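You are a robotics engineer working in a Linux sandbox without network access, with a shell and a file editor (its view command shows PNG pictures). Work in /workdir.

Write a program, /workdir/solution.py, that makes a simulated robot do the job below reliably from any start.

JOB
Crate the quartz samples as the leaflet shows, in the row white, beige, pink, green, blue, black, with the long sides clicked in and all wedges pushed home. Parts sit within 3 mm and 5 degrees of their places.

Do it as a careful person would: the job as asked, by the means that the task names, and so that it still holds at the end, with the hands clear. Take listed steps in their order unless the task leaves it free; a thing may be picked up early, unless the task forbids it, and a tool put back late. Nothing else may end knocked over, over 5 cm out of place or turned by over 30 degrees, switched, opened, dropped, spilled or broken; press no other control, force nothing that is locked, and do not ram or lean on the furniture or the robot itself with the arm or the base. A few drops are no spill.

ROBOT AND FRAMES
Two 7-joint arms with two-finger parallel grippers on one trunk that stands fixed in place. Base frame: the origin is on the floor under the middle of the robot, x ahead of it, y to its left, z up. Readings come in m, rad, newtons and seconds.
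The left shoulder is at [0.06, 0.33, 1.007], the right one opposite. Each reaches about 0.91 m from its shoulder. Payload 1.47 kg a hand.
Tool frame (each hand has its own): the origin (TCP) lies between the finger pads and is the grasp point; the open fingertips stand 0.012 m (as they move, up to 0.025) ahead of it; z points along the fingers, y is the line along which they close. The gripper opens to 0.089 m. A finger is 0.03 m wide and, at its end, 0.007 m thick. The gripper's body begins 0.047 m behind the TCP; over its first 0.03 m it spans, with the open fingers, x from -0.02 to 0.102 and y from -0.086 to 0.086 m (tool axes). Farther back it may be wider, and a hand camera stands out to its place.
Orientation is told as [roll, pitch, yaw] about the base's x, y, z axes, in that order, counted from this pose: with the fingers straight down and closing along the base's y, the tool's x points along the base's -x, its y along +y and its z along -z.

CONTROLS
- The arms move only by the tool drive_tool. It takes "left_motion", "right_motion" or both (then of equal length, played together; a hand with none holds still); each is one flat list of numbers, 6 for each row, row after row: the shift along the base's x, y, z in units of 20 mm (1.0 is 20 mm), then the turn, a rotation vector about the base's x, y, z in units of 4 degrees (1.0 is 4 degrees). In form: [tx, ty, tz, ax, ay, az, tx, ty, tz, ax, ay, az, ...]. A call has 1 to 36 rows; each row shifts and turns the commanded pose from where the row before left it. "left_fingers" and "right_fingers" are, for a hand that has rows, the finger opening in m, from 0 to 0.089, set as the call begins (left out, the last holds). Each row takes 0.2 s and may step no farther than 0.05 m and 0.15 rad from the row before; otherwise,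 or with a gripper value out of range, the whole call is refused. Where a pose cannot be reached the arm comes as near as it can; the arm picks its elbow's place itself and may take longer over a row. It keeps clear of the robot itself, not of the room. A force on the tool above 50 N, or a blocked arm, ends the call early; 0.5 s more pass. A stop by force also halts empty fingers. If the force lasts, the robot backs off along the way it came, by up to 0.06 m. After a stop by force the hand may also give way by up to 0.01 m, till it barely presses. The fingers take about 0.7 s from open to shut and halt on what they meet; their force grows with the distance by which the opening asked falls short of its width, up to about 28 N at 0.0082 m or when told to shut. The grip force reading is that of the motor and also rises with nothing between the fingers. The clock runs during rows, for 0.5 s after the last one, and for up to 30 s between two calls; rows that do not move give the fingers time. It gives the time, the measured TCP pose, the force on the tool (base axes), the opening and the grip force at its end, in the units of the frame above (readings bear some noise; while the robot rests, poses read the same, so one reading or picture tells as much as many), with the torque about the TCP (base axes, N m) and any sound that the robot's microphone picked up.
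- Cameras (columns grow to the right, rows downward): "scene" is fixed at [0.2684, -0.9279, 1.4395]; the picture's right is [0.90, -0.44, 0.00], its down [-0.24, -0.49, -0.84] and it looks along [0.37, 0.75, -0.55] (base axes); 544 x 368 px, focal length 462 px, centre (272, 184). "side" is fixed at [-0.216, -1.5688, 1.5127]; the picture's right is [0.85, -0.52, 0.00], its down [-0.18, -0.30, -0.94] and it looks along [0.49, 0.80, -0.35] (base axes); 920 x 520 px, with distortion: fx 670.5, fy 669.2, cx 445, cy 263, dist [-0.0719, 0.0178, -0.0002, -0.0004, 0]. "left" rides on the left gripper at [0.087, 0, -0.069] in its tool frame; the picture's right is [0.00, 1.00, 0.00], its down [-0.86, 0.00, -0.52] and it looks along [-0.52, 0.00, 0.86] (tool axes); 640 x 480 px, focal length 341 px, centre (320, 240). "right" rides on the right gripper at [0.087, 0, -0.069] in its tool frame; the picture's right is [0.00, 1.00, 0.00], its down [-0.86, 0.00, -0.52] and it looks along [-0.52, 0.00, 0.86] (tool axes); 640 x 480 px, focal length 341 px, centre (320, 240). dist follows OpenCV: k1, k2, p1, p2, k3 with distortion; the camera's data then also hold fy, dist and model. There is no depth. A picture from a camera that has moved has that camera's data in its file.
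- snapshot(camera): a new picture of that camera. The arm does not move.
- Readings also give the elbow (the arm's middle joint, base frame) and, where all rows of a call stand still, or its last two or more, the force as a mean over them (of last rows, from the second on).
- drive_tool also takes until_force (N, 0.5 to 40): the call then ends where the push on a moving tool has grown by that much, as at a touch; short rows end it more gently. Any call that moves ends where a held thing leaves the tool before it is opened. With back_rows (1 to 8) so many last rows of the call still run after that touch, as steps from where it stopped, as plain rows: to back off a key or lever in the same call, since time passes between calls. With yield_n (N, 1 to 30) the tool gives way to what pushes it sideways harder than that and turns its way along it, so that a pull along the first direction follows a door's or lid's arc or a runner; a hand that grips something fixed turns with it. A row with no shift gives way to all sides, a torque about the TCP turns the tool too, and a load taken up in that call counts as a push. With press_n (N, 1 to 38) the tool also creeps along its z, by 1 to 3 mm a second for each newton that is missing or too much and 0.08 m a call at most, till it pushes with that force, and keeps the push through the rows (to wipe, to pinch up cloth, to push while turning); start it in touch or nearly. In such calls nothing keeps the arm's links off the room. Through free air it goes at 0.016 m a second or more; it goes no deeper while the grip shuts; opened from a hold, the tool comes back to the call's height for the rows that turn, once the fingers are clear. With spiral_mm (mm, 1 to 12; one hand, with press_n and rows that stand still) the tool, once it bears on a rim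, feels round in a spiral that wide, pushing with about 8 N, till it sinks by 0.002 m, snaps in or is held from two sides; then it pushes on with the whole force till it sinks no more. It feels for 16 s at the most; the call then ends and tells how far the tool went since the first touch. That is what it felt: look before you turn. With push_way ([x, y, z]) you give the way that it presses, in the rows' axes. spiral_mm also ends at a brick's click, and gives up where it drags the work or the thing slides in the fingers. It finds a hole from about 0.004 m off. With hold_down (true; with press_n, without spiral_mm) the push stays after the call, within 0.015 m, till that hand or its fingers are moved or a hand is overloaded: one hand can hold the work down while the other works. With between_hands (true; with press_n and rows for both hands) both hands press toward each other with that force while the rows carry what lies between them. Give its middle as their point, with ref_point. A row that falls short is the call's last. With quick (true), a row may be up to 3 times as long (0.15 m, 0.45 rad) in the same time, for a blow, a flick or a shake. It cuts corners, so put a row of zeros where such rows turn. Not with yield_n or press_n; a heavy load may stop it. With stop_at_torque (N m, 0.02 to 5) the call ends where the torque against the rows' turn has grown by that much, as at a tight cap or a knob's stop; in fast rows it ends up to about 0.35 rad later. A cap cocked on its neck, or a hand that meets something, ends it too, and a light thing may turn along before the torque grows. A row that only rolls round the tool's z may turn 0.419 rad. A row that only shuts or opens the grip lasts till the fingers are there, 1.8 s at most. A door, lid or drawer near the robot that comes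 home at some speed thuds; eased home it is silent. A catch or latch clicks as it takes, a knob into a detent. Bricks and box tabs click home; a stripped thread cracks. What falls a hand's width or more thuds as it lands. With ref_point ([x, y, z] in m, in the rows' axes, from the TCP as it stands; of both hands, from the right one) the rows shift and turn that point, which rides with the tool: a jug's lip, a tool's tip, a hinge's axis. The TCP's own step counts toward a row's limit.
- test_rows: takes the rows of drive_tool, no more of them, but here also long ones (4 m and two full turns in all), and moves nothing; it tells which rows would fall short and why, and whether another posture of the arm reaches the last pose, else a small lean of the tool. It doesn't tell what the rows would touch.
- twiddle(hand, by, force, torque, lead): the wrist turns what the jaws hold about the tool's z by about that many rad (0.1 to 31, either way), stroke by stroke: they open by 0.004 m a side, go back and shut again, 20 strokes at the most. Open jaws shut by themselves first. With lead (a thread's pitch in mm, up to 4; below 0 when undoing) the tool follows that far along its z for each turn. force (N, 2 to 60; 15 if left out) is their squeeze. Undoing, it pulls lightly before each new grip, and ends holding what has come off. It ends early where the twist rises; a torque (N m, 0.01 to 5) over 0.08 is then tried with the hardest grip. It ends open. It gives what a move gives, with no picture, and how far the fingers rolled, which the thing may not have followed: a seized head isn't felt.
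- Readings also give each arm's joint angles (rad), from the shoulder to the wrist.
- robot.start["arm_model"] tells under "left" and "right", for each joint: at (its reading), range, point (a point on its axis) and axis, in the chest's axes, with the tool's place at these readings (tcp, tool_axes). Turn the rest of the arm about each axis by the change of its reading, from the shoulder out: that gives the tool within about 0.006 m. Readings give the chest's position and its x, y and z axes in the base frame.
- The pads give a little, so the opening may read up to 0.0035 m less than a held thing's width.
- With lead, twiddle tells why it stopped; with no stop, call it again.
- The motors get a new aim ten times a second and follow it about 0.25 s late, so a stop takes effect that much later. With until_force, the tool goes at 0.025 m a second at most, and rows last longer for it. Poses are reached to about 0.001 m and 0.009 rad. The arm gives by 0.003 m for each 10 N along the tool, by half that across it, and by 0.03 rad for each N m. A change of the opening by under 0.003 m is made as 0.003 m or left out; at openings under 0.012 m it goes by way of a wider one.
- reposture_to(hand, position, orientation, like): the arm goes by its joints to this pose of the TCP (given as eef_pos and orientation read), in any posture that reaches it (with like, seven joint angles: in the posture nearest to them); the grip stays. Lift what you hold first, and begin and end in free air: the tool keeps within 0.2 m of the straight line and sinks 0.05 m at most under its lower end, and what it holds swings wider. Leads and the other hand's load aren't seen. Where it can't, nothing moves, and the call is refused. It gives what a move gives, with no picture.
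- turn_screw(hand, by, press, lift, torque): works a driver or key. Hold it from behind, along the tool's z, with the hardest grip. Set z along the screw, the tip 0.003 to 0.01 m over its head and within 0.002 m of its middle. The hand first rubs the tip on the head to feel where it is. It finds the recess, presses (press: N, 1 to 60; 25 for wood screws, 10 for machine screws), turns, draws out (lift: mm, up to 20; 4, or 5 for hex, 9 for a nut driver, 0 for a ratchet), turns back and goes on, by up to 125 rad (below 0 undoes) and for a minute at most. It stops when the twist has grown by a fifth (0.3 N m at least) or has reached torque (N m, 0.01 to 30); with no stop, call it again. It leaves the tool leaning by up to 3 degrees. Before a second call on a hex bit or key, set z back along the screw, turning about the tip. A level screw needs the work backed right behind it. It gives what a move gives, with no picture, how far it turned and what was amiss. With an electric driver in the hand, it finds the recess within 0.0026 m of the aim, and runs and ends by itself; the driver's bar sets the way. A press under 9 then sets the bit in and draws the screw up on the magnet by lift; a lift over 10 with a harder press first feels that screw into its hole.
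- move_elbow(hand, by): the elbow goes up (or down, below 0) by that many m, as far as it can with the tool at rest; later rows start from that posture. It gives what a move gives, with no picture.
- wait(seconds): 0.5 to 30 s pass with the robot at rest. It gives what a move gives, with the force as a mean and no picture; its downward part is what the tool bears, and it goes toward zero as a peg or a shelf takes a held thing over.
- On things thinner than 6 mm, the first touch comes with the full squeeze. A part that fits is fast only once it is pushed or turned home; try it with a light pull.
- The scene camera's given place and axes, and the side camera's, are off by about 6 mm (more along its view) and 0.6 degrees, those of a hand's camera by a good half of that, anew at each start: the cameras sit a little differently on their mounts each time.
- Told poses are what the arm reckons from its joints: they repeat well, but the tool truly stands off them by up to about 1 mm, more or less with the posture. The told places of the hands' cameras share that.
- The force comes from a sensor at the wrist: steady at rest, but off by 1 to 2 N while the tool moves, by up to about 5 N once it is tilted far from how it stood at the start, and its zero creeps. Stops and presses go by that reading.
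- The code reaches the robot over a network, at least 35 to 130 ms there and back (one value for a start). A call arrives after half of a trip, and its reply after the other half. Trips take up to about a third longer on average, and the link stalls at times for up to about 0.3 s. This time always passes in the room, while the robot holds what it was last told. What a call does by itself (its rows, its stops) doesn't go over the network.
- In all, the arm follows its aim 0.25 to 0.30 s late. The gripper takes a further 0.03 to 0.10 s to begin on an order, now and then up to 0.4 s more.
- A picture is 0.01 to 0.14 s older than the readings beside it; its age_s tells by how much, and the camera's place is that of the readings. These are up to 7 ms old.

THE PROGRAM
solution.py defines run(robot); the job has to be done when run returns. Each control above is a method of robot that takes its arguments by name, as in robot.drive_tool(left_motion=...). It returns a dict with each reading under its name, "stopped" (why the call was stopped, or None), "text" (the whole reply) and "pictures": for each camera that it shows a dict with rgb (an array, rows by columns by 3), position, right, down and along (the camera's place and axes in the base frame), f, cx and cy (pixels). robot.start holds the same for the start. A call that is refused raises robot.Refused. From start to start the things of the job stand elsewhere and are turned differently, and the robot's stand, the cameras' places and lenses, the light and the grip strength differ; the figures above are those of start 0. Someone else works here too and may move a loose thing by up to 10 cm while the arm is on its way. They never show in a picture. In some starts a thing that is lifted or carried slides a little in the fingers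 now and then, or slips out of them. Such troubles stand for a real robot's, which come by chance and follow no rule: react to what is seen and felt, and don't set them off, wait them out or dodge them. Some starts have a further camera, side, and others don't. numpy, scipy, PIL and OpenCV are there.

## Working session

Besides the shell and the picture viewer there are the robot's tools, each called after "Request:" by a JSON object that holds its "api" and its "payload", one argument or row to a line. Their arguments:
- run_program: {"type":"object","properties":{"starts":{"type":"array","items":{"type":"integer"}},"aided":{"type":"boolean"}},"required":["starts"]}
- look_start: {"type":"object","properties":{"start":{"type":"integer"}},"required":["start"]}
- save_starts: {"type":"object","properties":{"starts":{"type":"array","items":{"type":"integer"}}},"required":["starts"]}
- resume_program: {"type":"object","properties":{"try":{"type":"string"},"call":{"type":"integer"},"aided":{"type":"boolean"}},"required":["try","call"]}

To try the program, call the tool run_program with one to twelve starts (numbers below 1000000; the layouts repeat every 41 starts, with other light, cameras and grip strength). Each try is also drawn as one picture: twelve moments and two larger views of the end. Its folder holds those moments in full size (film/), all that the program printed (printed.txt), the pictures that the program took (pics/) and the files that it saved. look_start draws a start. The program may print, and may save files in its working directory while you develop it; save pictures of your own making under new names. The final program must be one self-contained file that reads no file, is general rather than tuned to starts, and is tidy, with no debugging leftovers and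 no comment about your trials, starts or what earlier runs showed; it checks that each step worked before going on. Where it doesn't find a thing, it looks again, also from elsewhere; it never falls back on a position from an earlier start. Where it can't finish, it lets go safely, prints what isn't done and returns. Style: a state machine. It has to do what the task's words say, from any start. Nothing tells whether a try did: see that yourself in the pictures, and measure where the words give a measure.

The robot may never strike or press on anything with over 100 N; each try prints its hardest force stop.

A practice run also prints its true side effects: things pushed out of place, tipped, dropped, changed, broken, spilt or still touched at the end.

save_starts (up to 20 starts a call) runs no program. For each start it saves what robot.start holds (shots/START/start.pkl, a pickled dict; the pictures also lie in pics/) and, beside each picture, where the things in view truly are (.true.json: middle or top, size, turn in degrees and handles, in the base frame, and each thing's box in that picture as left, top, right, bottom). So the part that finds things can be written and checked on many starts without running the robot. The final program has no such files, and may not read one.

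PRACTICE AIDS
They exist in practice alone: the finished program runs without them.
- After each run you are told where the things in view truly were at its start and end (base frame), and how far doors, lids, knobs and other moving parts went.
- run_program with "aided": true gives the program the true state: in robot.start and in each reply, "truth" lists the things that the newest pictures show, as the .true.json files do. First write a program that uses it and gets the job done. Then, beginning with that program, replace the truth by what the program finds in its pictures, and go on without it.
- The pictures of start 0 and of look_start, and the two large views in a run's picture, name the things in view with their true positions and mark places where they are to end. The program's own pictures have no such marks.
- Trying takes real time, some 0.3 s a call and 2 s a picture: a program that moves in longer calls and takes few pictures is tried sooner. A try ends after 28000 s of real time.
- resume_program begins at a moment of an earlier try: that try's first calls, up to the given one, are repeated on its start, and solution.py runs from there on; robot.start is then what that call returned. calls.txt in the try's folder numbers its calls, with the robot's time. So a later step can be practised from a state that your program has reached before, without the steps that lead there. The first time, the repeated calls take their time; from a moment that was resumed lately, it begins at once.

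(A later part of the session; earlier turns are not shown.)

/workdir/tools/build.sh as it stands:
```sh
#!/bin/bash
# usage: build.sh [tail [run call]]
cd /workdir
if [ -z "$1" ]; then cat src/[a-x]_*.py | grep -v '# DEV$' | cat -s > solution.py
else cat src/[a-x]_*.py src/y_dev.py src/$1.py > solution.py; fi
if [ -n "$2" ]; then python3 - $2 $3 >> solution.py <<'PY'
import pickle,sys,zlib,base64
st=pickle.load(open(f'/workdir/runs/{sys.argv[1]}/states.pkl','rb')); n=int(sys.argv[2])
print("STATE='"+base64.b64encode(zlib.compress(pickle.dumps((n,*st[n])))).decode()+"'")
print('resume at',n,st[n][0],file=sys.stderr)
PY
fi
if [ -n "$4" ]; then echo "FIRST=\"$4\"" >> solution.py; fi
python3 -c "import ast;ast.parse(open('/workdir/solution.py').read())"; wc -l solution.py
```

```bash
cd /workdir; tools/build.sh; sed -n 1,470p solution.py
```

```text
2413 solution.py
"""Crate six quartz samples as the leaflet shows.

The leaflet's order is: two combs, six samples, two long sides, two ends, two
battens, the lid, four wedges.  Every part is found by fitting its edges to the
hand cameras' pictures, taken by a grasp that the arm can reach at both ends of
the trip, checked in the hand, felt into its seat and checked there.

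Poses are 4 x 4 matrices in metres; the tables of shapes and places are in mm.
"""
import contextlib
import functools
import itertools
import math
from dataclasses import dataclass, replace

import cv2
import numpy as np
from scipy.optimize import least_squares, linear_sum_assignment
from scipy.spatial.transform import Rotation

MM = 0.001
DEG = np.pi / 180
UP = np.array([0.0, 0.0, 1.0])

# --------------------------------------------------------------------------
# Poses and boxes
# --------------------------------------------------------------------------

def frame(position=(0, 0, 0), rotvec=(0, 0, 0)):
    pose = np.eye(4)
    pose[:3, :3] = cv2.Rodrigues(np.array(rotvec, float))[0]
    pose[:3, 3] = position
    return pose

def spot(x, y, z, yaw=0):
    """An upright pose from millimetres and degrees."""
    return frame(np.array([x, y, z]) * MM, (0, 0, yaw * DEG))

def inverse(pose):
    out = np.eye(4)
    out[:3, :3] = pose[:3, :3].T
    out[:3, 3] = -pose[:3, :3].T @ pose[:3, 3]
    return out

def apply(pose, points):
    return np.asarray(points) @ pose[:3, :3].T + pose[:3, 3]

def shifted(pose, shift):
    out = pose.copy()
    out[:3, 3] += shift
    return out

def turned_about(point, rotvec):
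    return frame(point, rotvec) @ frame(-np.asarray(point))

def unit(vector):
    return vector / np.maximum(np.linalg.norm(vector, axis=-1, keepdims=True), 1e-12)

def rotvec_of(matrix):
    return Rotation.from_matrix(matrix[:3, :3]).as_rotvec()

def step_between(start, end):
    """Shift and rotation vector, in the base's axes, that take start to end."""
    return end[:3, 3] - start[:3, 3], rotvec_of(end[:3, :3] @ start[:3, :3].T)

def offset_from(reference, pose):
    """Shift and rotation vector of a pose in the axes of a reference pose."""
    relative = inverse(reference) @ pose
    return np.r_[relative[:3, 3], rotvec_of(relative)]

def distance_between(first, second):
    """How far two poses are apart, counting a degree as a millimetre."""
    return np.linalg.norm(offset_from(first, second) * np.repeat([1, MM / DEG], 3))

def yaw_of(pose):
    return np.arctan2(pose[1, 0], pose[0, 0])

class Boxes:
    """A set of oriented boxes."""

    def __init__(self, centres, axes, halves):
        self.centres, self.axes, self.halves = centres, axes, halves

    @classmethod
    def of(cls, spans):
        """From rows of x0, x1, y0, y1, z0, z1 in mm."""
        spans = np.array(spans, float).reshape(-1, 3, 2) * MM
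        return cls(spans.mean(2), np.tile(np.eye(3), (len(spans), 1, 1)), np.abs(np.diff(spans)[..., 0]) / 2)

    @classmethod
    def joined(cls, sets):
        sets = [NOTHING, *sets]
        return cls(*(np.concatenate([getattr(s, name) for s in sets]) for name in ("centres", "axes", "halves")))

    def at(self, pose):
        return Boxes(apply(pose, self.centres), pose[:3, :3] @ self.axes, self.halves)

    def grown(self, margin):
        return Boxes(self.centres, self.axes, self.halves + margin)

    def extents(self):
        return np.einsum("nij,nj->ni", np.abs(self.axes), self.halves)

    def clearance(self, other, enough=0.03):
        """The least gap to another set by separating axes; below zero they overlap."""
        apart = np.abs(self.centres[:, None] - other.centres) - self.extents()[:, None] - other.extents()
        i, j = np.nonzero(apart.max(2) < enough)
        if not len(i):
            return enough
        mine, theirs = self.axes[i].transpose(0, 2, 1), other.axes[j].transpose(0, 2, 1)
        crossed = np.cross(mine[:, :, None], theirs[:, None]).reshape(-1, 9, 3)
        ways = np.concatenate([mine, theirs, unit(crossed)], 1)
        gaps = np.abs(ways @ (self.centres[i] - other.centres[j])[..., None])
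        gaps -= np.abs(ways @ self.axes[i]) @ self.halves[i][..., None]
        gaps -= np.abs(ways @ other.axes[j]) @ other.halves[j][..., None]
        gaps[np.abs(ways).sum(2) < 0.5] = -1
        return min(enough, gaps.max(1).min())

    def contain(self, points):
        local = np.einsum("nij,pni->pnj", self.axes, points[:, None] - self.centres)
        return (np.abs(local) < self.halves).all(2).any(1)

    def hide(self, eye, points, spare=1.5 * MM):
        """Which points lie behind a box as seen from the eye."""
        rays = points - eye
        lengths = np.linalg.norm(rays, axis=1)
        rays = rays / lengths[:, None]
        hidden = np.zeros(len(points), bool)
        if not len(points):
            return hidden
        towards = self.centres - eye
        along = rays @ towards.T
        near = (towards ** 2).sum(1) - along ** 2 < (self.halves ** 2).sum(1)
        i, j = np.nonzero(near)
        origin = np.einsum("nij,ni->nj", self.axes[j], -towards[j])
        way = np.einsum("nij,ni->nj", self.axes[j], rays[i])
        way[np.abs(way) < 1e-9] = 1e-9
        first, second = (-self.halves[j] - origin) / way, (self.halves[j] - origin) / way
        enter, leave = np.minimum(first, second).max(1), np.maximum(first, second).min(1)
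        hidden[i[(enter < leave) & (leave > 0) & (enter < lengths[i] - spare)]] = True
        return hidden

NOTHING = Boxes.of([])

# --------------------------------------------------------------------------
# The kit.  A part's x runs along it, y through its thickness, z up from its foot.
# --------------------------------------------------------------------------

class Shape:
    """Points along a part's edges and on its faces, for vision, and boxes that fill it."""

    def __init__(self, edges, spans):
        rows = []
        for start, end, normals in edges:
            count = max(2, round(1.3 * np.sqrt(np.linalg.norm(end - start))))
            for share in (np.arange(count) + 0.8) / (count + 0.6):
                rows.append([(start + share * (end - start)) * MM, unit(end - start), *normals])
        rows = np.array(rows)
        self.points, self.tangents, self.normals = rows[:, 0], rows[:, 1], rows[:, 2:]
        self.boxes = Boxes.of(spans)
        self.low = (self.boxes.centres - self.boxes.halves).min(0)
        self.high = (self.boxes.centres + self.boxes.halves).max(0)
        self.middle = (self.low + self.high) / 2
        self.corners = np.array(list(itertools.product(*zip(self.low, self.high))))
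        spots = np.array([np.roll((side, u, v), axis) for axis in range(3) for side in (-1, 1)
                          for u in (-0.55, 0, 0.55) for v in (-0.55, 0, 0.55)])
        self.skin = (self.boxes.centres[:, None] + spots * self.boxes.halves[:, None]).reshape(-1, 3)

class Assembly(Shape):
    """Several shapes, each at its pose, as one."""

    def __init__(self, members):
        self.points = np.concatenate([apply(pose, shape.points) for shape, pose in members])
        self.tangents = np.concatenate([shape.tangents @ pose[:3, :3].T for shape, pose in members])
        self.normals = np.concatenate([shape.normals @ pose[:3, :3].T for shape, pose in members])
        self.boxes = Boxes.joined(shape.boxes.at(pose) for shape, pose in members)
        self.middle = self.points.mean(0)

def prism(loop, low, high, axes="xzy", hole=False):
    """Edges of an outline drawn in the first two axes and raised along the third."""
    loop = np.array(loop, float)
    area = np.sum(loop[:, 0] * np.roll(loop[:, 1], -1) - loop[:, 1] * np.roll(loop[:, 0], -1))
    if (area < 0) != hole:
        loop = loop[::-1]
    basis = np.eye(3)[["xyz".index(name) for name in axes]]
    corners = loop @ basis[:2]
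    runs = np.roll(loop, -1, 0) - loop
    walls = unit(np.c_[runs[:, 1], -runs[:, 0]]) @ basis[:2]
    edges = []
    for k, corner in enumerate(corners):
        after = corners[(k + 1) % len(corners)]
        if np.linalg.norm(after - corner) > 4:
            edges.append((corner + low * basis[2], after + low * basis[2], (walls[k], -basis[2])))
            edges.append((corner + high * basis[2], after + high * basis[2], (walls[k], basis[2])))
        if high - low > 4:
            edges.append((corner + low * basis[2], corner + high * basis[2], (walls[k], walls[k - 1])))
    return edges

def oblong(u, v, width, height):
    return [(u + a * width / 2, v + b * height / 2) for a, b in ((-1, -1), (1, -1), (1, 1), (-1, 1))]

def mirrored(half):
    return half + [(-u, v) for u, v in reversed(half)]

def notch(middle, width, floor, mouth, bevel):
    """A bevelled cut in an outline, in order of falling x."""
    right, left, brim = middle + width / 2, middle - width / 2, mouth + np.sign(floor - mouth) * bevel
    return [(right + bevel, mouth), (right, brim), (right, floor), (left, floor), (left, brim), (left - bevel, mouth)]

def block(x0, x1, y0, y1, z0, z1):
    return prism([(x0, y0), (x1, y0), (x1, y1), (x0, y1)], z0, z1, "xyz")

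def plate(spans, half=4.5):
    """Boxes for both halves of a plate, from x0, x1, z0, z1 of one half."""
    return [(side * x0, side * x1, -half, half, z0, z1) for x0, x1, z0, z1 in spans
            for side in ((1,) if x0 == -x1 else (1, -1))]

def comb_shape():
    half = [(25, 0), (25, 11), (98, 11), (98, 41)]
    for middle in (82.5, 49.5, 16.5):
        half += notch(middle, 13.2, 19, 41, 1.5)
    spans = [(-25, 25, 0, 11), (-98, 98, 11, 19), (-9.9, 9.9, 19, 41), (23.1, 42.9, 19, 41),
             (56.1, 75.9, 19, 41), (89.1, 98, 19, 41)]
    return Shape(prism(mirrored(half), -4.5, 4.5), plate(spans))

def side_shape():
    half = [(45, 0), (45, 11), (125, 11), (125, 115), *notch(104.5, 10, 63, 115, 2),
            (73, 115), (73, 142), (69, 146), (41, 146), (37, 142), (37, 115)]
    edges = prism(mirrored(half), -4.5, 4.5)
    for x in (-55, 55):
        edges += prism(oblong(x, 128.8, 14.8, 11.6), -4.5, 4.5, hole=True)
    spans = [(-45, 45, 0, 11), (-125, 125, 11, 63), (-99.5, 99.5, 63, 115), (109.5, 125, 63, 115),
             (37, 73, 115, 123), (37, 47.6, 123, 134.6), (62.4, 73, 123, 134.6), (37, 73, 134.6, 146)]
    return Shape(edges, plate(spans))

def end_shape():
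    half = [*notch(53.5, 10, 52, 0, 1.5)[::-1], (74, 0), (74, 104), *notch(26, 13.2, 94, 104, 1.5)]
    spans = [(-48.5, 48.5, 0, 52), (58.5, 74, 0, 52), (-74, 74, 52, 94), (-19.4, 19.4, 94, 104), (32.6, 74, 94, 104)]
    return Shape(prism(mirrored(half), -4.5, 4.5), plate(spans))

def solid_shape(*spans):
    return Shape([edge for span in spans for edge in block(*span)], spans)

def batten_shape():
    return solid_shape((-113, 113, -6, 6, 5, 15), (-98, 98, -5, 5, 0, 5))

def lid_shape():
    handle = (-88, 88, -8.5, 8.5, 9, 27)
    edges = block(-122, 122, -82, 82, 0, 9) + block(*handle)
    for x, y in itertools.product((-55, 55), (-53.5, 53.5)):
        edges += prism(oblong(x, y, 37.6, 10.6), 0, 9, "xyz", hole=True)
    spans = [handle, (-122, 122, -48.2, 48.2, 0, 9)]
    for side in (-1, 1):
        spans.append((-122, 122, side * 58.8, side * 82, 0, 9))
        spans += [(x0, x1, side * 48.2, side * 58.8, 0, 9) for x0, x1 in ((-122, -73.8), (-36.2, 36.2), (73.8, 122))]
    return Shape(edges, spans)

def wedge_shape():
    head = (-11, 11, -9, 9, 0, 20)
    tongue = prism([(11, -6.5), (29, -6.5), (41, -4), (41, 4), (29, 6.5), (11, 6.5)], 0, 9.5, "xyz")
    for start, end, _ in tongue:
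        for corner in (start, end):
            if corner[0] > 40:
                corner[2] = min(corner[2], 6.5)
    return Shape(block(*head) + tongue, [head, (11, 29, -6.5, 6.5, 0, 9.5), (29, 41, -5, 5, 0, 7.5)])

def base_shape():
    edges = prism(oblong(0, 0, 160, 270), 0, 0, "xyz")
    for x, length in ((-53.5, 91), (-26, 51), (26, 51), (53.5, 91)):
        edges += prism(oblong(x, 0, 10, length), 0, 0, "xyz", hole=True)
    spans = [(-80, 80, -135, 135, -36, -11), (-21, 21, -135, 135, -11, 0)]
    for side in (-1, 1):
        spans += [(side * x0, side * x1, -135, 135, -11, 0) for x0, x1 in ((31, 48.5), (58.5, 80))]
        spans.append((-80, 80, side * 45.5, side * 135, -11, 0))
    return Shape([edge for edge in edges if edge[2][1][2] > 0], spans)

def leaflet_shape():
    """The leaflet as if it lay flat, from the middle of its lower edge."""
    edges = prism(oblong(148.5, 0, 297, 420), 0, 0, "xyz")
    return Shape([edge for edge in edges if edge[2][1][2] > 0], [(-12, 297, -210, 210, -6, 0)])

UPRIGHT, FLAT, UPSIDE_DOWN = (0, 0, 0), (90, 0, 0), (180, 0, 0)

@dataclass(eq=False)
class Kind:
    """What the hand needs to know about one kind of part (mm and degrees)."""
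    name: str
    shape: Shape
    thickness: float       # between the fingers
    sunk_in: float         # travel from meeting its seat to sitting in it
    hover: float           # its height over what it passes: more than it could slide in the fingers
    holds: list            # place along the part, top and floor of the fingers' hold, and its cost
    pinches: list          # blocks by which it can be taken whichever way it lies
    rests: tuple = (FLAT,)     # turns that lay it on each face that it can rest on, the likeliest first
    proud: float = 4           # how much too high it may seem, once it is down in its seat
    tilt: float = 48           # of the hand about the closing line, at the most
    leans: tuple = (0,)        # by which the fingers may tip the part as they shut

    def resting_poses(self):
        return [self.grounded(frame(rotvec=np.array(turn) * DEG)) for turn in self.rests]

    def grounded(self, pose):
        """The pose's turn, with the lowest corner at height zero and the middle over the origin."""
        pose = shifted(pose, -apply(pose, self.shape.middle))
        boxes = self.shape.boxes.at(pose)
        return shifted(pose, -(boxes.centres - boxes.extents())[:, 2].min() * UP)

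def holds(top, floors, places, cost=0.0):
    return [(side * along, top, floor, cost + 0.4 * k + 0.3 * n) for k, floor in enumerate(floors)
            for n, along in enumerate(places) for side in ({1, -1} if along else {1})]

COMB = Kind("comb", comb_shape(), thickness=9, sunk_in=11, hover=23,
            holds=holds(41, (21, 25), (0,)) + holds(41, (21,), (33,), 1.5),
            pinches=plate([(-98, 98, 11, 41), (-10, 10, 0, 41), (-25, 25, 0, 11)]))
SAMPLE = Kind("sample", solid_shape((-45, 45, -6, 6, 0, 80)), thickness=12, sunk_in=22, hover=36,
              holds=holds(80, (46, 53, 60), (0, 10, 20)),
              pinches=[(-45, 45, -6, 6, 0, 80)], leans=(0, 2, -2, 3.5, -3.5))
SIDE = Kind("long side", side_shape(), thickness=9, sunk_in=11, hover=20,
            holds=holds(115, (100.5,), (0, 10)) + holds(140, (104, 112), (55,), 2),
            pinches=plate([(-125, 125, 11, 115), (37, 73, 115, 146), (109.5, 125, 63, 115)]))
END = Kind("end", end_shape(), thickness=9, sunk_in=104, hover=26,
           holds=holds(104, (80, 89.5), (0,)),
           pinches=plate([(-74, 74, 0, 104), (58.5, 74, 0, 52), (-19.4, 19.4, 94, 104), (32.6, 74, 94, 104)]))
BATTEN = Kind("batten", batten_shape(), thickness=12, sunk_in=15, hover=18,
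              holds=holds(15, (2.5,), (0, 20, 32)),
              pinches=[(-113, 113, -6, 6, 0, 15)], rests=(UPRIGHT, FLAT, UPSIDE_DOWN), proud=1, tilt=32)
LID = Kind("lid", lid_shape(), thickness=17, sunk_in=31, hover=20,
           holds=holds(27, (11,), (0, 12)),
           pinches=[(-88, 88, -8.5, 8.5, 9, 27), (-122, 122, -82, 82, 0, 9)], rests=(UPRIGHT, UPSIDE_DOWN), proud=1.6)
WEDGE = Kind("wedge", wedge_shape(), thickness=18, sunk_in=30, hover=20,
             holds=[(x, 20, floor, cost + (floor > 2))
                    for x, cost in ((-7, 0), (-10, 0.5), (-13, 1.5)) for floor in (2, 8)],
             pinches=[(-11, 11, -9, 9, 0, 20), (11, 41, -6.5, 6.5, 0, 9.5), (-11, 41, -4, 4, 0, 6.5)],
             rests=(UPRIGHT, FLAT, (-90, 0, 0), UPSIDE_DOWN, (0, -90, 0)), tilt=32)
KIT = {COMB: 2, SAMPLE: 6, SIDE: 2, END: 2, LID: 1, BATTEN: 2, WEDGE: 4}

# Holds that serve to bring a part nearer: x, y, top, floor, heading of the closing line, width, cost.
FETCHING_HOLDS = {
    LID: [(x, 0, 27, 10.5, 0, 17, (x / 25) ** 2) for x in (0, -25, 25)],
    BATTEN: [(x, 0, 15, floor, 0, 12, (x / 70) ** 2 + (floor > 2))
             for x in (0, -40, 40, -75, 75, -100, 100) for floor in (1.5, 7)],
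    WEDGE: [(0, 0, 20, 1.5, 0, 18, 0), (-6, 0, 20, 1.5, 0, 18, 0.5), (-12, 0, 20, 1.5, 0, 18, 2),
            (0, 0, 20, 7.5, 0, 18, 0.5), (22, 0, 9.5, 1.5, 0, 13, 1), (32, 0, 9.5, 1.5, 0, 13, 2.5),
            (0, 0, 20, 11, 90, 22, 0.7), (15, 0, 6.5, 1.5, 90, 52, 1.5)]}

BASE = base_shape()
LEAFLET = leaflet_shape()
LEAFLET_LEAN = frame((0, 0, 13 * MM), (0, -58 * DEG, 0))

# The samples in the order of their row, each with its colour as a share of the base's.
ROW = {"white": (0.77, 0.78, 0.87), "beige": (0.64, 0.56, 0.50), "pink": (0.69, 0.54, 0.59),
       "green": (0.39, 0.46, 0.45), "blue": (0.38, 0.44, 0.58), "black": (0.34, 0.35, 0.40)}

# Where the crate's base is sought: x0, x1, y0, y1 and the height of its top, in the robot's frame; and its turns.
BASE_REGION = (0.3, 0.95, -0.4, 0.4, 0.776)
BASE_YAWS = np.arange(-20, 21, 2) * DEG

# Places are given from the middle of the base's top, x away from the robot.
BENCH_Z = -36
STAND_Z = -30
STAND_DEPTH = 22
COMB_STANDS = [spot(x, 0, STAND_Z, 90) for x in (-131, -175)]
SAMPLE_STANDS = [spot(x, -215, STAND_Z, 90) for x in range(-150, 101, 50)]
SIDE_STANDS = [spot(-25, y, STAND_Z) for y in (355, 400)]
END_STANDS = [spot(x, 310, STAND_Z) for x in (63, -113)]
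STANDS_OF = {COMB: COMB_STANDS, SAMPLE: SAMPLE_STANDS, SIDE: SIDE_STANDS, END: END_STANDS}
BENCH = Boxes.of([(-400, 600, -900, 900, BENCH_Z - 40, BENCH_Z), (400, 600, -900, 900, BENCH_Z, 600)])
UNSURVEYED = Boxes.of([(-300, 600, -900, 900, BENCH_Z, 130), (210, 600, -600, 160, 130, 250)])

def stand_boxes():
    sets = [Boxes.of([(x0, x1, y0, y1, BENCH_Z, STAND_Z) for x0, x1, y0, y1 in
                      ((-193, -113, -60, 60), (-170, 120, -242, -188), (-190, 140, 292, 418))])]
    for stands, (x0, x1), gap, height in ((COMB_STANDS, (9, 25), 5.3, 17), (SAMPLE_STANDS, (0, 27), 6.8, 20),
                                          (SIDE_STANDS, (23, 39), 5.3, 21), (END_STANDS, (34, 50), 5.3, 21)):
        posts = Boxes.of([(a * x0, a * x1, b * gap, b * (gap + 8), 0, height) for a in (-1, 1) for b in (-1, 1)])
        sets += [posts.at(stand) for stand in stands]
    return Boxes.joined(sets)

STANDS = stand_boxes()

# --------------------------------------------------------------------------
# The hand and the arm
# --------------------------------------------------------------------------

HAND_DOWN = np.diag([-1.0, 1.0, -1.0])
WIDE_OPEN = 0.089
EASY_POSTURE = np.array([-25, 5, 0, 95, 0, 90, 0]) * DEG
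WRIST_BEHIND, WRIST_ASIDE = 0.247, 0.076
FULL_STRETCH, FULL_ROLL, FULL_LEAN = 0.636, 152 * DEG, 66 * DEG
CAMERA_IN_TOOL = frame((0.0866, 0, -0.0695), (0, -31.14 * DEG, 0)) @ frame(rotvec=(0, 0, np.pi / 2))

# The forearm's angle to the line from shoulder to wrist, by that line's length.
FOREARM_DIP = (0.3, 0.45, 0.6, 0.7), np.array([71, 61, 47, 28]) * DEG

def tip_ahead(width):
    """How far the fingertips stand ahead of the TCP at an opening."""
    return np.interp(width, (0, 0.02, 0.035, 0.05, 0.07, 0.089), (0.0242, 0.0245, 0.0238, 0.0222, 0.018, 0.012))

def finger_boxes(width):
    w, tip = width / MM / 2, tip_ahead(width) / MM
    spans = [(-15, 15, w, w + 7, tip - 41, tip - 3), (-12, 12, w, w + 7, tip - 3, tip),
             (-8, 8, w + 7, w + 13, tip - 41, tip - 7), (-15, 15, w + 2, w + 19, -48, tip - 38),
             (-9, 9, w + 19, w + 33, -60, tip - 50), (-9, 9, w + 33, min(w + 49, 86), -68, tip - 60)]
    return Boxes.of([(x0, x1, s * y0, s * y1, z0, z1) for x0, x1, y0, y1, z0, z1 in spans for s in (-1, 1)])

HAND_BODY = Boxes.of([(-23, 33, -52, 52, -85, -46), (-37, 37, -52, 52, -150, -85), (-56, -25, -17, 17, -118, -79),
                      (-40, 40, -52, 52, -285, -150)])
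HAND_CAMERA = Boxes.of([(71, 111, -14, 14, -98, -60), (33, 75, -6, 6, -126, -86)])

@functools.lru_cache(64)
def hand_boxes(width):
    return Boxes.joined([finger_boxes(width), HAND_BODY, HAND_CAMERA])

# --------------------------------------------------------------------------
# Vision
# --------------------------------------------------------------------------

WIDE_SPANS = (14, 9, 5, 3, 2, 1.5)     # pixels within which edges are sought, round by round, after a rough guess

class Picture:
    """One picture, with the camera's told pose and its arm's correction to it."""

    def __init__(self, data, arm, blinds):
        self.rgb = np.asarray(data["rgb"])
        self.height, self.width = self.rgb.shape[:2]
        self.told = np.eye(4)
        self.told[:3, :3] = Rotation.from_matrix(np.c_[data["right"], data["down"], data["along"]]).as_matrix()
        self.told[:3, 3] = data["position"]
        self.focal = data["f"]
        self.centre = np.array([data["cx"], data["cy"]]) - 0.5
        self.arm, self.blinds = arm, blinds
        self.smooth = cv2.GaussianBlur(self.rgb.astype(np.float32), (0, 0), 0.8)
        self.smooth /= np.percentile(self.smooth[::4, ::4].mean(2), 85)

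    def red(self):
        red, green, blue = self.smooth.transpose(2, 0, 1)
        return red - green - np.maximum(green - blue, 0) > 0.26 * red + 0.02

    def paper(self):
        return (self.smooth[..., 2] > 0.78 * self.smooth[..., 0]) & (self.smooth[..., 2] > 0.5)

    def lines(self):
        """End points of the straight edges in brightness and in hue."""
        red, green, blue = np.log(self.smooth + 0.08).transpose(2, 0, 1)
        layers = [np.clip(layer, 0, 255).astype(np.uint8) for layer in (110 * green + 205, 200 * (red - blue) + 80)]
        found = [cv2.createLineSegmentDetector().detect(layer)[0] for layer in layers]
        lines = np.concatenate([np.zeros((0, 1, 4))] + [some for some in found if some is not None]).reshape(-1, 2, 2)
        return lines[np.linalg.norm(lines[:, 1] - lines[:, 0], axis=1) > 14]

    def line_map(self):
        """For each pixel the direction of the straight edge through it; zero where there is none."""
        directions = np.zeros((self.height, self.width, 2), np.float32)
        for start, end in sorted(self.lines, key=lambda line: np.linalg.norm(line[1] - line[0])):
            sixteenths = np.round([16 * start, 16 * end]).astype(int).tolist()
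            cv2.line(directions, *sixteenths, unit(end - start).tolist(), 2, shift=4)
        return directions

    @property
    def pose(self):
        return shifted(self.told @ self.arm.mount, self.arm.bias)

    @property
    def eye(self):
        return self.pose[:3, 3]

    def project(self, points, pose=None):
```

```bash
cd /workdir; sed -n 471,900p solution.py
```

```text
        """Pixels and depths of points in the base frame."""
        local = apply(inverse(self.pose if pose is None else pose), points)
        return local[..., :2] / np.maximum(local[..., 2:], 1e-3) * self.focal + self.centre, local[..., 2]

    def contains(self, points, border=3):
        pixels, depth = self.project(points)
        last = np.array([self.width, self.height]) - 1
        return (depth > 0.02) & np.all((pixels >= border) & (pixels <= last - border), -1)

    def shows(self, points, obstacles):
        """Which points are in the frame and hidden neither by the obstacles nor by the robot."""
        seen = self.contains(points)
        seen[seen] = ~Boxes.joined([obstacles, self.blinds]).hide(self.eye, points[seen])
        return seen

    def rays(self, pixels):
        local = np.concatenate([(pixels - self.centre) / self.focal, np.ones_like(pixels[..., :1])], -1)
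        return local @ self.pose[:3, :3].T

    def on_level(self, pixels, height):
        """Where the rays through pixels meet a level plane."""
        rays = self.rays(np.atleast_2d(pixels))
        return self.eye + rays * (height - self.eye[2]) / np.minimum(rays[:, 2:], -1e-3)

    def sample(self, pixels):
        """Colours at a two-dimensional array of pixels."""
        return cv2.remap(self.smooth, np.float32(pixels), None, cv2.INTER_LINEAR, borderMode=cv2.BORDER_REPLICATE)

    def values(self, layer, points, obstacles):
        """What one of the picture's layers holds at those of the points that it shows."""
        columns, rows = np.round(self.project(points[self.shows(points, obstacles)])[0]).astype(int).T
        return getattr(self, layer)[rows, columns]

def visible_edges(picture, shape, pose, obstacles):
    """Indices of the shape's edge points that a picture should show."""
    points = apply(pose, shape.points)
    to_eye = unit(apply(inverse(pose), picture.eye) - shape.points)
    facing = np.einsum("nkj,nj->nk", shape.normals, to_eye).max(1) > 0.02
    across = np.abs((to_eye * shape.tangents).sum(1)) < 0.97
    index = np.nonzero(facing & across)[0]
    solid = Boxes.joined([obstacles, shape.boxes.grown(-0.25 * MM).at(pose)])
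    return index[picture.shows(points[index], solid)]

def edge_lines(picture, shape, pose, index):
    """Pixels of edge points, and unit normals of their edges in the picture."""
    pixels = picture.project(apply(pose, shape.points[index]))[0]
    along = unit(picture.project(apply(pose, shape.points[index] + MM * shape.tangents[index]))[0] - pixels)
    return pixels, np.c_[-along[:, 1], along[:, 0]]

def edge_strengths(picture, pixels, normals, span):
    """Strength of the edges that run the right way, every half pixel across each line."""
    offsets = np.arange(-span - 1.5, span + 1.51, 0.5)
    grid = pixels[:, None] + offsets[:, None] * normals[:, None]
    along = np.c_[normals[:, 1], -normals[:, 0]][:, None]
    before, middle, after = (picture.sample(grid + k * along) for k in (-1.0, 0.0, 1.0))
    profile = (before + middle + after) / 3
    across = np.linalg.norm(profile[:, 4:] - profile[:, :-4], axis=2)
    slant = np.linalg.norm(after - before, axis=2)[:, 2:-2]
    return offsets[2:-2], np.maximum(across - slant, 0)

def nearest_edges(picture, pixels, normals, span, faint=0.035):
    """For each line the offset of the likeliest edge across it, and its strength (0: none)."""
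    offsets, strength = edge_strengths(picture, pixels, normals, span)
    left, middle, right = strength[:, :-2], strength[:, 1:-1], strength[:, 2:]
    peaks = (middle >= left) & (middle > right) & (middle > faint)
    appeal = peaks * np.sqrt(np.minimum(middle, 0.4)) * np.exp(-(offsets[1:-1] / span) ** 2)
    rows, best = np.arange(len(pixels)), appeal.argmax(1)
    left, middle, right = left[rows, best], middle[rows, best], right[rows, best]
    finer = 0.25 * (left - right) / np.minimum(left - 2 * middle + right, -1e-6)
    return offsets[1:-1][best] + finer, middle * peaks[rows, best]

@dataclass
class Fit:
    pose: np.ndarray
    share: float           # of the visible edge points, the share that lie on an edge
    count: int             # edge points that should be visible
    doubt: np.ndarray      # standard deviations of the six freedoms

    def is_sure(self, share=0.45):
        """Whether enough edges match, and some of them fix the shape along its length."""
        return self.share > share and self.doubt[0] < 1.2 * MM

def fit_edges(shape, guess, pictures, obstacles, slack, spans=(6, 4, 2.5, 1.5, 1.5), pivot=None):
    """Move a shape till its edges lie on those of the pictures.

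    slack gives how far (mm) and by how much (degrees) it may be off the guess, in the
    axes of a pivot (by default the shape's middle); a zero fixes that freedom.
    """
    pivot = frame(shape.middle) if pivot is None else pivot
    slack = np.maximum(np.array(slack, float) * np.repeat([MM, DEG], 3), 1e-7)
    pose, share, count, matrix = guess, 0.0, 0, np.diag(slack ** -2)
    for turn, span in enumerate(spans):
        if turn in (0, 2):
            indices = [visible_edges(picture, shape, pose, obstacles) for picture in pictures]
        rows, misses, strengths = [], [], []
        for picture, index in zip(pictures, indices):
            if not len(index):
                continue
            pixels, normals = edge_lines(picture, shape, pose, index)
            miss, strength = nearest_edges(picture, pixels, normals, span)
            to_camera = inverse(picture.pose) @ pose
            local = apply(to_camera, shape.points[index])
            pull = np.c_[normals, -(normals * local[:, :2]).sum(1) / local[:, 2]] * picture.focal / local[:, 2:]
            pull = pull @ to_camera[:3, :3]
            rows.append(np.c_[pull @ pivot[:3, :3], np.cross(shape.points[index] - pivot[:3, 3], pull) @ pivot[:3, :3]])
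            misses.append(miss)
            strengths.append(strength)
        if not rows:
            return Fit(guess, 0.0, 0, slack)
        rows, misses, strengths = np.concatenate(rows), np.concatenate(misses), np.concatenate(strengths)
        drift, step = offset_from(guess @ pivot, pose @ pivot), np.zeros(6)
        for _ in range(5):
            weights = np.minimum(strengths / 0.15, 1) / (1 + ((misses - rows @ step) / (0.35 * span)) ** 2) ** 2
            matrix = (rows.T * weights) @ rows + np.diag(slack ** -2)
            step = np.linalg.solve(matrix, (rows.T * weights) @ misses - drift / slack ** 2)
        pose = pose @ pivot @ frame(step[:3], step[3:]) @ inverse(pivot)
        share = np.mean(np.minimum(strengths / 0.08, 1) * np.exp(-((misses - rows @ step) / 1.0) ** 2))
        count = len(misses)
    return Fit(pose, float(share), count, np.sqrt(np.diag(np.linalg.inv(matrix))))

def fit_along(shape, guess, pictures, obstacles, slack):
    """Fit a standing shape that may have slid some way along its length, or may lean in its slot."""
    guesses = [guess @ spot(along, 0, 0) @ turned_about(10 * MM * UP, (lean * DEG, 0, 0))
               for along, lean in itertools.product(range(-48, 49, 4), (0, -4, 4))]
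    return max((fit_edges(shape, guess, pictures, obstacles, slack) for guess in guesses), key=lambda fit: fit.share)

def fit_in_hand(kind, pose, grasp, pictures, obstacles):
    """Two fits of a held part: as it was gripped, and as it may have slid down or turned between the fingers."""
    kept = fit_edges(kind.shape, pose, pictures, obstacles, (0.4, 0.3, 0.3, 0.1, 0.1, 0.2), (3, 2, 1.5, 1.5), grasp)
    closing = (pose @ grasp)[:3, 1]
    down = closing * closing[2] - UP

    def worth(fit):
        return fit.share * min(fit.count / (0.8 * kept.count + 1), 1)

    def best(rolls, slack):
        slips = itertools.product(np.arange(0, kind.hover, 3.5), (0, -3, 3, -7, 7, -12, 12), rolls)
        guesses = [shifted(pose @ grasp @ frame(rotvec=(roll * DEG, turn * DEG, 0)) @ inverse(grasp), drop * MM * down)
                   for drop, turn, roll in slips]
        return max((fit_edges(kind.shape, guess, pictures, obstacles, slack, (8, 5, 3, 2, 1.5, 1.5), grasp)
                    for guess in guesses), key=worth)

    slid = best((0,), (2.5, 0.4, 2.5, 0.1, 3, 0.2))
    if len(pictures) > 1 and slid.share < 0.42:
        rolled = best((0, -5, 5, -11, 11), (2.5, 2, 2.5, 3, 3, 3))
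        slid = rolled if worth(rolled) > worth(slid) + 0.05 else slid
    return kept, slid

def calibrate(arm, pictures, station):
    """Find how an arm's camera sits on its mount, and the base, from pictures of the base."""
    prior = np.repeat([4 * MM, 0.4 * DEG], 3)
    mount = offset_from(np.eye(4), arm.mount)
    for _ in range(2):
        seen = []
        for picture in pictures:
            fits = [fit_edges(BASE, station @ spot(x, y, 0), [picture], NOTHING, (10, 10, 5, 1, 1, 2), WIDE_SPANS)
                    for x, y in itertools.product((0, -6, 6, -12, 12), (0, -9, 9))]
            fit = max(fits, key=lambda fit: fit.share)
            if fit.share < 0.55:
                continue
            index = visible_edges(picture, BASE, fit.pose, NOTHING)
            pixels, normals = edge_lines(picture, BASE, fit.pose, index)
            miss, strength = nearest_edges(picture, pixels, normals, 1.5)
            good = strength > 0.06
            seen.append((picture, BASE.points[index][good], (pixels + miss[:, None] * normals)[good], normals[good]))
        if len(seen) < 3:
            return None

        def misses(values, start=station, seen=seen):
            base, camera = start @ frame(values[:3], (0, 0, values[3])), frame(values[4:7], values[7:])
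            errors = [((picture.project(apply(base, points), picture.told @ camera)[0] - found) * normals).sum(1)
                      for picture, points, found, normals in seen]
            return np.concatenate(errors + [values[4:] / prior])

        values = least_squares(misses, np.r_[np.zeros(4), mount], loss="soft_l1", f_scale=0.5, x_scale=MM).x
        station, mount = station @ frame(values[:3], (0, 0, values[3])), values[4:]
        arm.mount = frame(mount[:3], mount[3:])
    return station

def skin_values(pictures, layer, shape, pose, obstacles):
    """A layer's values on the visible faces of a shape."""
    solid = Boxes.joined([obstacles.grown(MM), shape.boxes.at(pose)])
    points = apply(pose, shape.skin)
    return np.concatenate([picture.values(layer, points, solid) for picture in pictures])

def edge_map(pictures, plane, obstacles):
    """Strength and doubled direction of the edges that the pictures agree on in a level plane."""
    total, views = np.zeros((3,) + plane.shape[:2], np.float32), np.zeros(plane.shape[:2], np.float32)
    coarse = plane[::3, ::3]
    for picture in pictures:
        seen = picture.shows(coarse.reshape(-1, 3), obstacles).reshape(coarse.shape[:2]).astype(np.uint8)
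        if not seen.any():
            continue
        seen = cv2.resize(cv2.erode(seen, np.ones((2, 2))), views.shape[::-1], interpolation=cv2.INTER_NEAREST)
        view = cv2.GaussianBlur(picture.sample(picture.project(plane)[0]), (0, 0), 0.8)
        dx, dy = cv2.Sobel(view, -1, 1, 0) / 8, cv2.Sobel(view, -1, 0, 1) / 8
        tensor = np.array([dx * dx + dy * dy, dx * dx - dy * dy, 2 * dx * dy]).sum(3)
        total += tensor / (tensor[0] + 0.0006) * seen
        views += seen
    return total[1:] / np.maximum(views, 1)

def top_face(shape, rest):
    """Points and directions along the outline of a resting shape's main top face, and its height."""
    points, normals = apply(rest, shape.points), shape.normals @ rest[:3, :3].T
    upward = normals[..., 2].max(1) > 0.99
    levels, counts = np.unique(points[upward, 2].round(4), return_counts=True)
    level = levels[counts >= 0.8 * counts.max()].max()
    on_top = upward & (np.abs(points[:, 2] - level) < 1e-4)
    return points[on_top, :2], shape.tangents[on_top] @ rest[:3, :3].T, level

def outline_matches(shape, rest, pictures, region, obstacles, yaws, count, plane=None, cell=0.002):
    """Poses at which the outline of a shape's top face best matches the pictures.

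    rest is the shape's pose on a level floor; region is x0, x1, y0, y1 and that floor's height.
    With a plane, the region is in its frame, and the top face lies in it.
    """
    points, tangents, level = top_face(shape, rest)
    x0, x1, y0, y1, floor = region
    plane = frame((floor + level) * UP) if plane is None else plane
    xs, ys = np.meshgrid(np.arange(x0, x1, cell), np.arange(y0, y1, cell))
    pad = int(np.linalg.norm(points, axis=1).max() / cell) + 2
    edges = edge_map(pictures, apply(plane, np.dstack([xs, ys, np.zeros(xs.shape)])), obstacles)
    edges = np.pad(edges, ((0, 0), (pad, pad), (pad, pad)))
    best, best_yaw = np.zeros(xs.shape, np.float32), np.zeros(xs.shape)
    for yaw in yaws:
        score = np.zeros(xs.shape, np.float32)
        cells = np.round(points @ frame(rotvec=(0, 0, yaw))[:2, :2].T / cell).astype(int) + pad
        for (i, j), angle in zip(cells, 2 * (np.arctan2(tangents[:, 1], tangents[:, 0]) + yaw)):
            window = edges[:, j:j + xs.shape[0], i:i + xs.shape[1]]
            score -= math.cos(angle) * window[0] + math.sin(angle) * window[1]
        best_yaw[score > best] = yaw
        best = np.maximum(best, score)
    found = []
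    for _ in range(count):
        j, i = np.unravel_index(best.argmax(), best.shape)
        found.append(plane @ frame((xs[j, i], ys[j, i], -level), (0, 0, best_yaw[j, i])) @ rest)
        best[np.hypot(xs - xs[j, i], ys - ys[j, i]) < 0.02] = 0
    return found

def lines_in_space(pictures, room, known):
    """End points and weights of the straight edges in a room that several pictures show and no known thing has."""
    found = [np.zeros((0, 2, 3))]
    for first, second in itertools.combinations(pictures, 2):
        rays, across = first.rays(first.lines), second.rays(second.lines)
        normals = unit(np.cross(across[:, 0], across[:, 1]))
        i, j = np.nonzero(np.abs(unit(np.cross(rays[:, 0], rays[:, 1])) @ normals.T) < 0.98)
        depths = (normals[j] @ (second.eye - first.eye))[:, None] / ((rays[i] * normals[j, None]).sum(2) + 1e-12)
        ends = first.eye + depths[..., None] * rays[i]
        inside = (depths > 0.05).all(1) & room.contain(ends.mean(1))
        ends, lines = ends[inside], second.lines[j[inside]]
        start, stop = second.project(ends)[0].transpose(1, 0, 2)
        run = (stop - start)[:, None]
        shares = np.clip(((lines - start[:, None]) * run).sum(2) / ((run ** 2).sum(2) + 1e-9), 0, 1)
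        ends = ends[:, :1] + shares[..., None] * (ends[:, 1:] - ends[:, :1])
        found.append(ends[np.linalg.norm(ends[:, 1] - ends[:, 0], axis=1) > 14 * MM])
    ends = np.concatenate(found)
    points = ends[:, :1] + np.linspace(0.05, 0.95, 7)[:, None] * (ends[:, 1:] - ends[:, :1])
    witnesses = np.zeros(len(ends))
    for picture in pictures:
        pixels, inside = picture.project(points)[0], picture.contains(points)
        columns, rows = np.moveaxis(np.round(np.where(inside[..., None], pixels, 0)).astype(int), 2, 0)
        along = np.abs((picture.line_map[rows, columns] * unit(pixels[:, -1:] - pixels[:, :1])).sum(2))
        witnesses += (along > 0.995).mean(1) > 0.7
    weights = np.linalg.norm(ends[:, 1] - ends[:, 0], axis=1) * (witnesses - 1.8) ** 2 * (witnesses > 1)
    lines = []
    for index in np.argsort(-weights)[:3000]:
        if len(lines) < 80 and weights[index] and known.contain(points[index]).mean() < 0.6 and not any(
                np.linalg.norm(np.cross(ends[index] - start, unit(end - start)), axis=1).max() < 3 * MM
                for (start, end), _ in lines):
            lines.append((ends[index], weights[index]))
    return lines

def planes_through(lines, size):
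    """Frames of the planes through the strongest lines in which other lines nearby run along the x or the y axis."""
    ends, weights = np.array([ends for ends, _ in lines]), np.array([weight for _, weight in lines])
    ways, middles, chosen = unit(ends[:, 1] - ends[:, 0]), ends.mean(1), []
    for middle, way in list(zip(middles, ways))[:20]:
        sideways, rated = np.where(np.abs(ways @ way)[:, None] > 0.7, middles - middle, ways), []
        for normal in filter(np.any, unit(np.cross(way, np.vstack([np.cross(UP, way), sideways])))):
            plane = frame(middle)
            plane[:3, :3] = np.c_[way, np.cross(normal, way), normal]
            local, along = apply(inverse(plane), ends), np.abs(ways @ plane[:3, :2]) > 0.995
            nearby = np.linalg.norm(local, axis=2).max(1) < 1.1 * size
            members = nearby & along.any(1) & (np.abs(local[..., 2]).max(1) < 3 * MM)
            rated.append((np.sqrt((weights * members) ** 2 @ along).sum(), members, plane))
        fresh = 0
        for _, members, plane in sorted(rated, key=lambda entry: -entry[0]):
            if fresh < 2 and all((members & ~others).any() for others, _ in chosen):
                chosen.append((members, plane))
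                fresh += 1
    return [plane for _, plane in chosen]

def askew_matches(kind, pictures, room, known):
    """Poses in a room, however tilted, at which a flat face of a kind of part may be."""
    size, guesses = np.linalg.norm(kind.shape.high - kind.shape.low), []
    lines = [(ends, weight) for ends, weight in lines_in_space(pictures, room, known.grown(3 * MM))
             if np.linalg.norm(ends[1] - ends[0]) < 1.1 * size]
    for plane in planes_through(lines, size) if lines else ():
        for side in (plane, plane @ frame(rotvec=(np.pi, 0, 0))):
            facing = [picture for picture in pictures if unit(picture.eye - side[:3, 3]) @ side[:3, 2] > 0.15]
            for rest in kind.resting_poses() if facing else ():
                guesses += outline_matches(kind.shape, rest, facing, (-size, size, -size, size, 0), known.grown(-MM),
                                           np.arange(4) * np.pi / 2, 2, side)
    return guesses

def slack_on_floor(pose, shift, turn):
    """Slack for a fit in which a part slides and turns on a level floor."""
    upright = np.abs(pose[2, :3]) > 0.7
    return np.r_[np.where(upright, 0.7, shift), np.where(upright, turn, 0.5)]

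def red_patches(picture, floor, obstacles):
    """Where on a floor the wedge-sized red patches are that no known thing accounts for."""
    _, labels, stats, _ = cv2.connectedComponentsWithStats(picture.red.astype(np.uint8))
    patches = []
    for label in np.nonzero(stats[1:, 4] > 25)[0] + 1:
        pixels = np.argwhere(labels == label)[:, ::-1]
        sample = picture.on_level(pixels[::max(1, len(pixels) // 150)], floor + 9 * MM)
        free = sample[~obstacles.hide(picture.eye, sample)]
        if len(free) > 0.2 * len(sample):
            area = len(pixels) * len(free) / len(sample) * (picture.project(free.mean(0))[1] / picture.focal) ** 2
            if 120 < area / MM ** 2 < 2600 and np.linalg.norm(free - free.mean(0), axis=1).max() < 0.07:
                patches.append(free)
    return patches

def wedge_matches(patch, picture, rest, floor, obstacles):
    """The two poses, both resting as given, at which a wedge best covers a red patch and nothing else."""
    beyond = picture.eye + 1.5 * (patch - picture.eye)
    scored = []
    for yaw in np.arange(0, 360, 15) * DEG:
        pose = frame((0, 0, floor), (0, 0, yaw)) @ rest
        centre = apply(pose, np.array([10, 0, 8.5]) * MM)
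        pose = shifted(pose, picture.on_level(picture.project(patch)[0].mean(0), centre[2])[0] - centre)
        red = skin_values([picture], "red", WEDGE.shape, pose, obstacles)
        covered = WEDGE.shape.boxes.at(pose).hide(picture.eye, beyond).mean()
        scored.append((covered * red.sum() / max(len(red), 1), pose))
    scored.sort(key=lambda match: -match[0])
    best = scored[0][1]
    return [best, next(pose for _, pose in scored if np.linalg.norm(step_between(best, pose)[1]) > 1)]

def find_leaflet(pictures, station):
    """The leaflet's pose, by the lower edge of its white sheet; None if it doesn't show."""
    xs, ys = np.meshgrid(np.arange(0, 400, 4), np.arange(-700, 300, 4))
    points = apply(station, np.dstack([xs, ys, np.full(xs.shape, BENCH_Z + 13)]).reshape(-1, 3) * MM)
    white, views = np.zeros((2, len(points)), np.float32)
    for picture in pictures:
        seen = picture.contains(points)
        seen[seen] = ~picture.blinds.hide(picture.eye, points[seen])
        columns, rows = np.round(picture.project(points[seen])[0]).astype(int).T
        white[seen] += 2.0 * picture.paper[rows, columns] - 1
        views[seen] += 1
    white = (white / np.maximum(views, 1)).reshape(xs.shape)
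    best = (0.3, None)
    for yaw in range(-30, 31, 2):
        kernel = np.zeros((131, 81), np.float32)
        for across, reach, weight in ((5, 250, -1), (5, 210, 2), (-9, 250, -1)):
            for x, y, _ in apply(spot(0, 0, 0, yaw), [(across, along, 0) for along in range(-reach, reach + 1, 10)]):
                kernel[65 + round(y / 4), 40 + round(x / 4)] += weight / 100
        score = cv2.filter2D(white, -1, kernel, borderType=cv2.BORDER_CONSTANT)
        score[:, :25] = 0
        if score.max() > best[0]:
            best = (score.max(), spot(xs.flat[score.argmax()], ys.flat[score.argmax()], BENCH_Z, yaw))
    return None if best[1] is None else station @ best[1] @ LEAFLET_LEAN
# --------------------------------------------------------------------------
# An arm
# --------------------------------------------------------------------------

class Arm:
    """Moves one arm and keeps its latest readings."""

    def __init__(self, robot, name):
        self.robot, self.name = robot, name
        self.side = 1 if name == "left" else -1
        chest = np.array(robot.start["chest axes"]).T
        self.shoulder = robot.start["chest position"] + chest @ robot.start["arm_model"][name]["point"][0]
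        self.mount = np.eye(4)     # correction to its camera's told pose
        self.bias = np.zeros(3)    # correction to its camera's told positions
        self.offset = np.zeros(3)  # correction to its tool's
        self.parking = tool_pose([0.55, self.side * 0.56, 1.07, 0, -0.05, np.pi + self.side * 0.4])
        self.partner = None
        self.held, self.grasp, self.held_width = None, None, 0
        self.fell_short, self.snapped = False, False
        self.read(robot.start)

    def read(self, reply):
        self.pose = frame(reply[f"{self.name}_eef_pos"] + self.offset)
        self.pose[:3, :3] = Rotation.from_euler("xyz", reply[f"{self.name}_orientation"]).as_matrix() @ HAND_DOWN
        self.width = reply[f"{self.name}_grip_width"]
        self.joints = np.array(reply[f"{self.name}_joint angles"])
        self.stopped = reply["stopped"]
        self.snapped = self.snapped or "snap" in reply["text"]

    def call(self, control, **arguments):
        """Make a move; its reply holds the readings of both arms."""
        reply = getattr(self.robot, control)(**arguments)
        self.read(reply)
        self.partner.read(reply)

    def shift_readings(self, shift):
        self.offset, self.pose = self.offset + shift, shifted(self.pose, shift)

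    def agree_with(self, picture):
        """The tool's readings stand a little off its camera's: draw them together."""
        self.shift_readings(0.3 * (picture.told[:3, 3] + self.bias - (self.pose @ CAMERA_IN_TOOL)[:3, 3]))

    def play(self, rows, fingers=None, **options):
        """Run rows of shifts and turns; tell whether they ran to their end."""
        rows = np.array(rows) / np.repeat([0.02, 4 * DEG], 3)
        if fingers is not None:
            options[f"{self.name}_fingers"] = float(np.clip(fingers, 0, WIDE_OPEN))
        for first in range(0, len(rows), 36):
            self.call("drive_tool", **{f"{self.name}_motion": rows[first:first + 36].ravel().tolist()}, **options)
            if self.stopped:
                return False
        return True

    def follow(self, poses, pace=0.04, rest=0, **options):
        """Go through poses in straight steps."""
        rows = []
        for start, end in itertools.pairwise([self.pose, *poses]):
            shift, turn = step_between(start, end)
            count = int(max(np.linalg.norm(shift), 0.29 * np.linalg.norm(turn)) / pace) + 1
            rows += [np.r_[shift, turn] / count] * count
        return self.play(rows + [np.zeros(6)] * rest, **options)

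    def rest(self, rows=2, **options):
        return self.play(np.zeros((rows, 6)), **options)

    def nudge(self, shift, **options):
        return self.follow([shifted(self.pose, shift)], **options)
```

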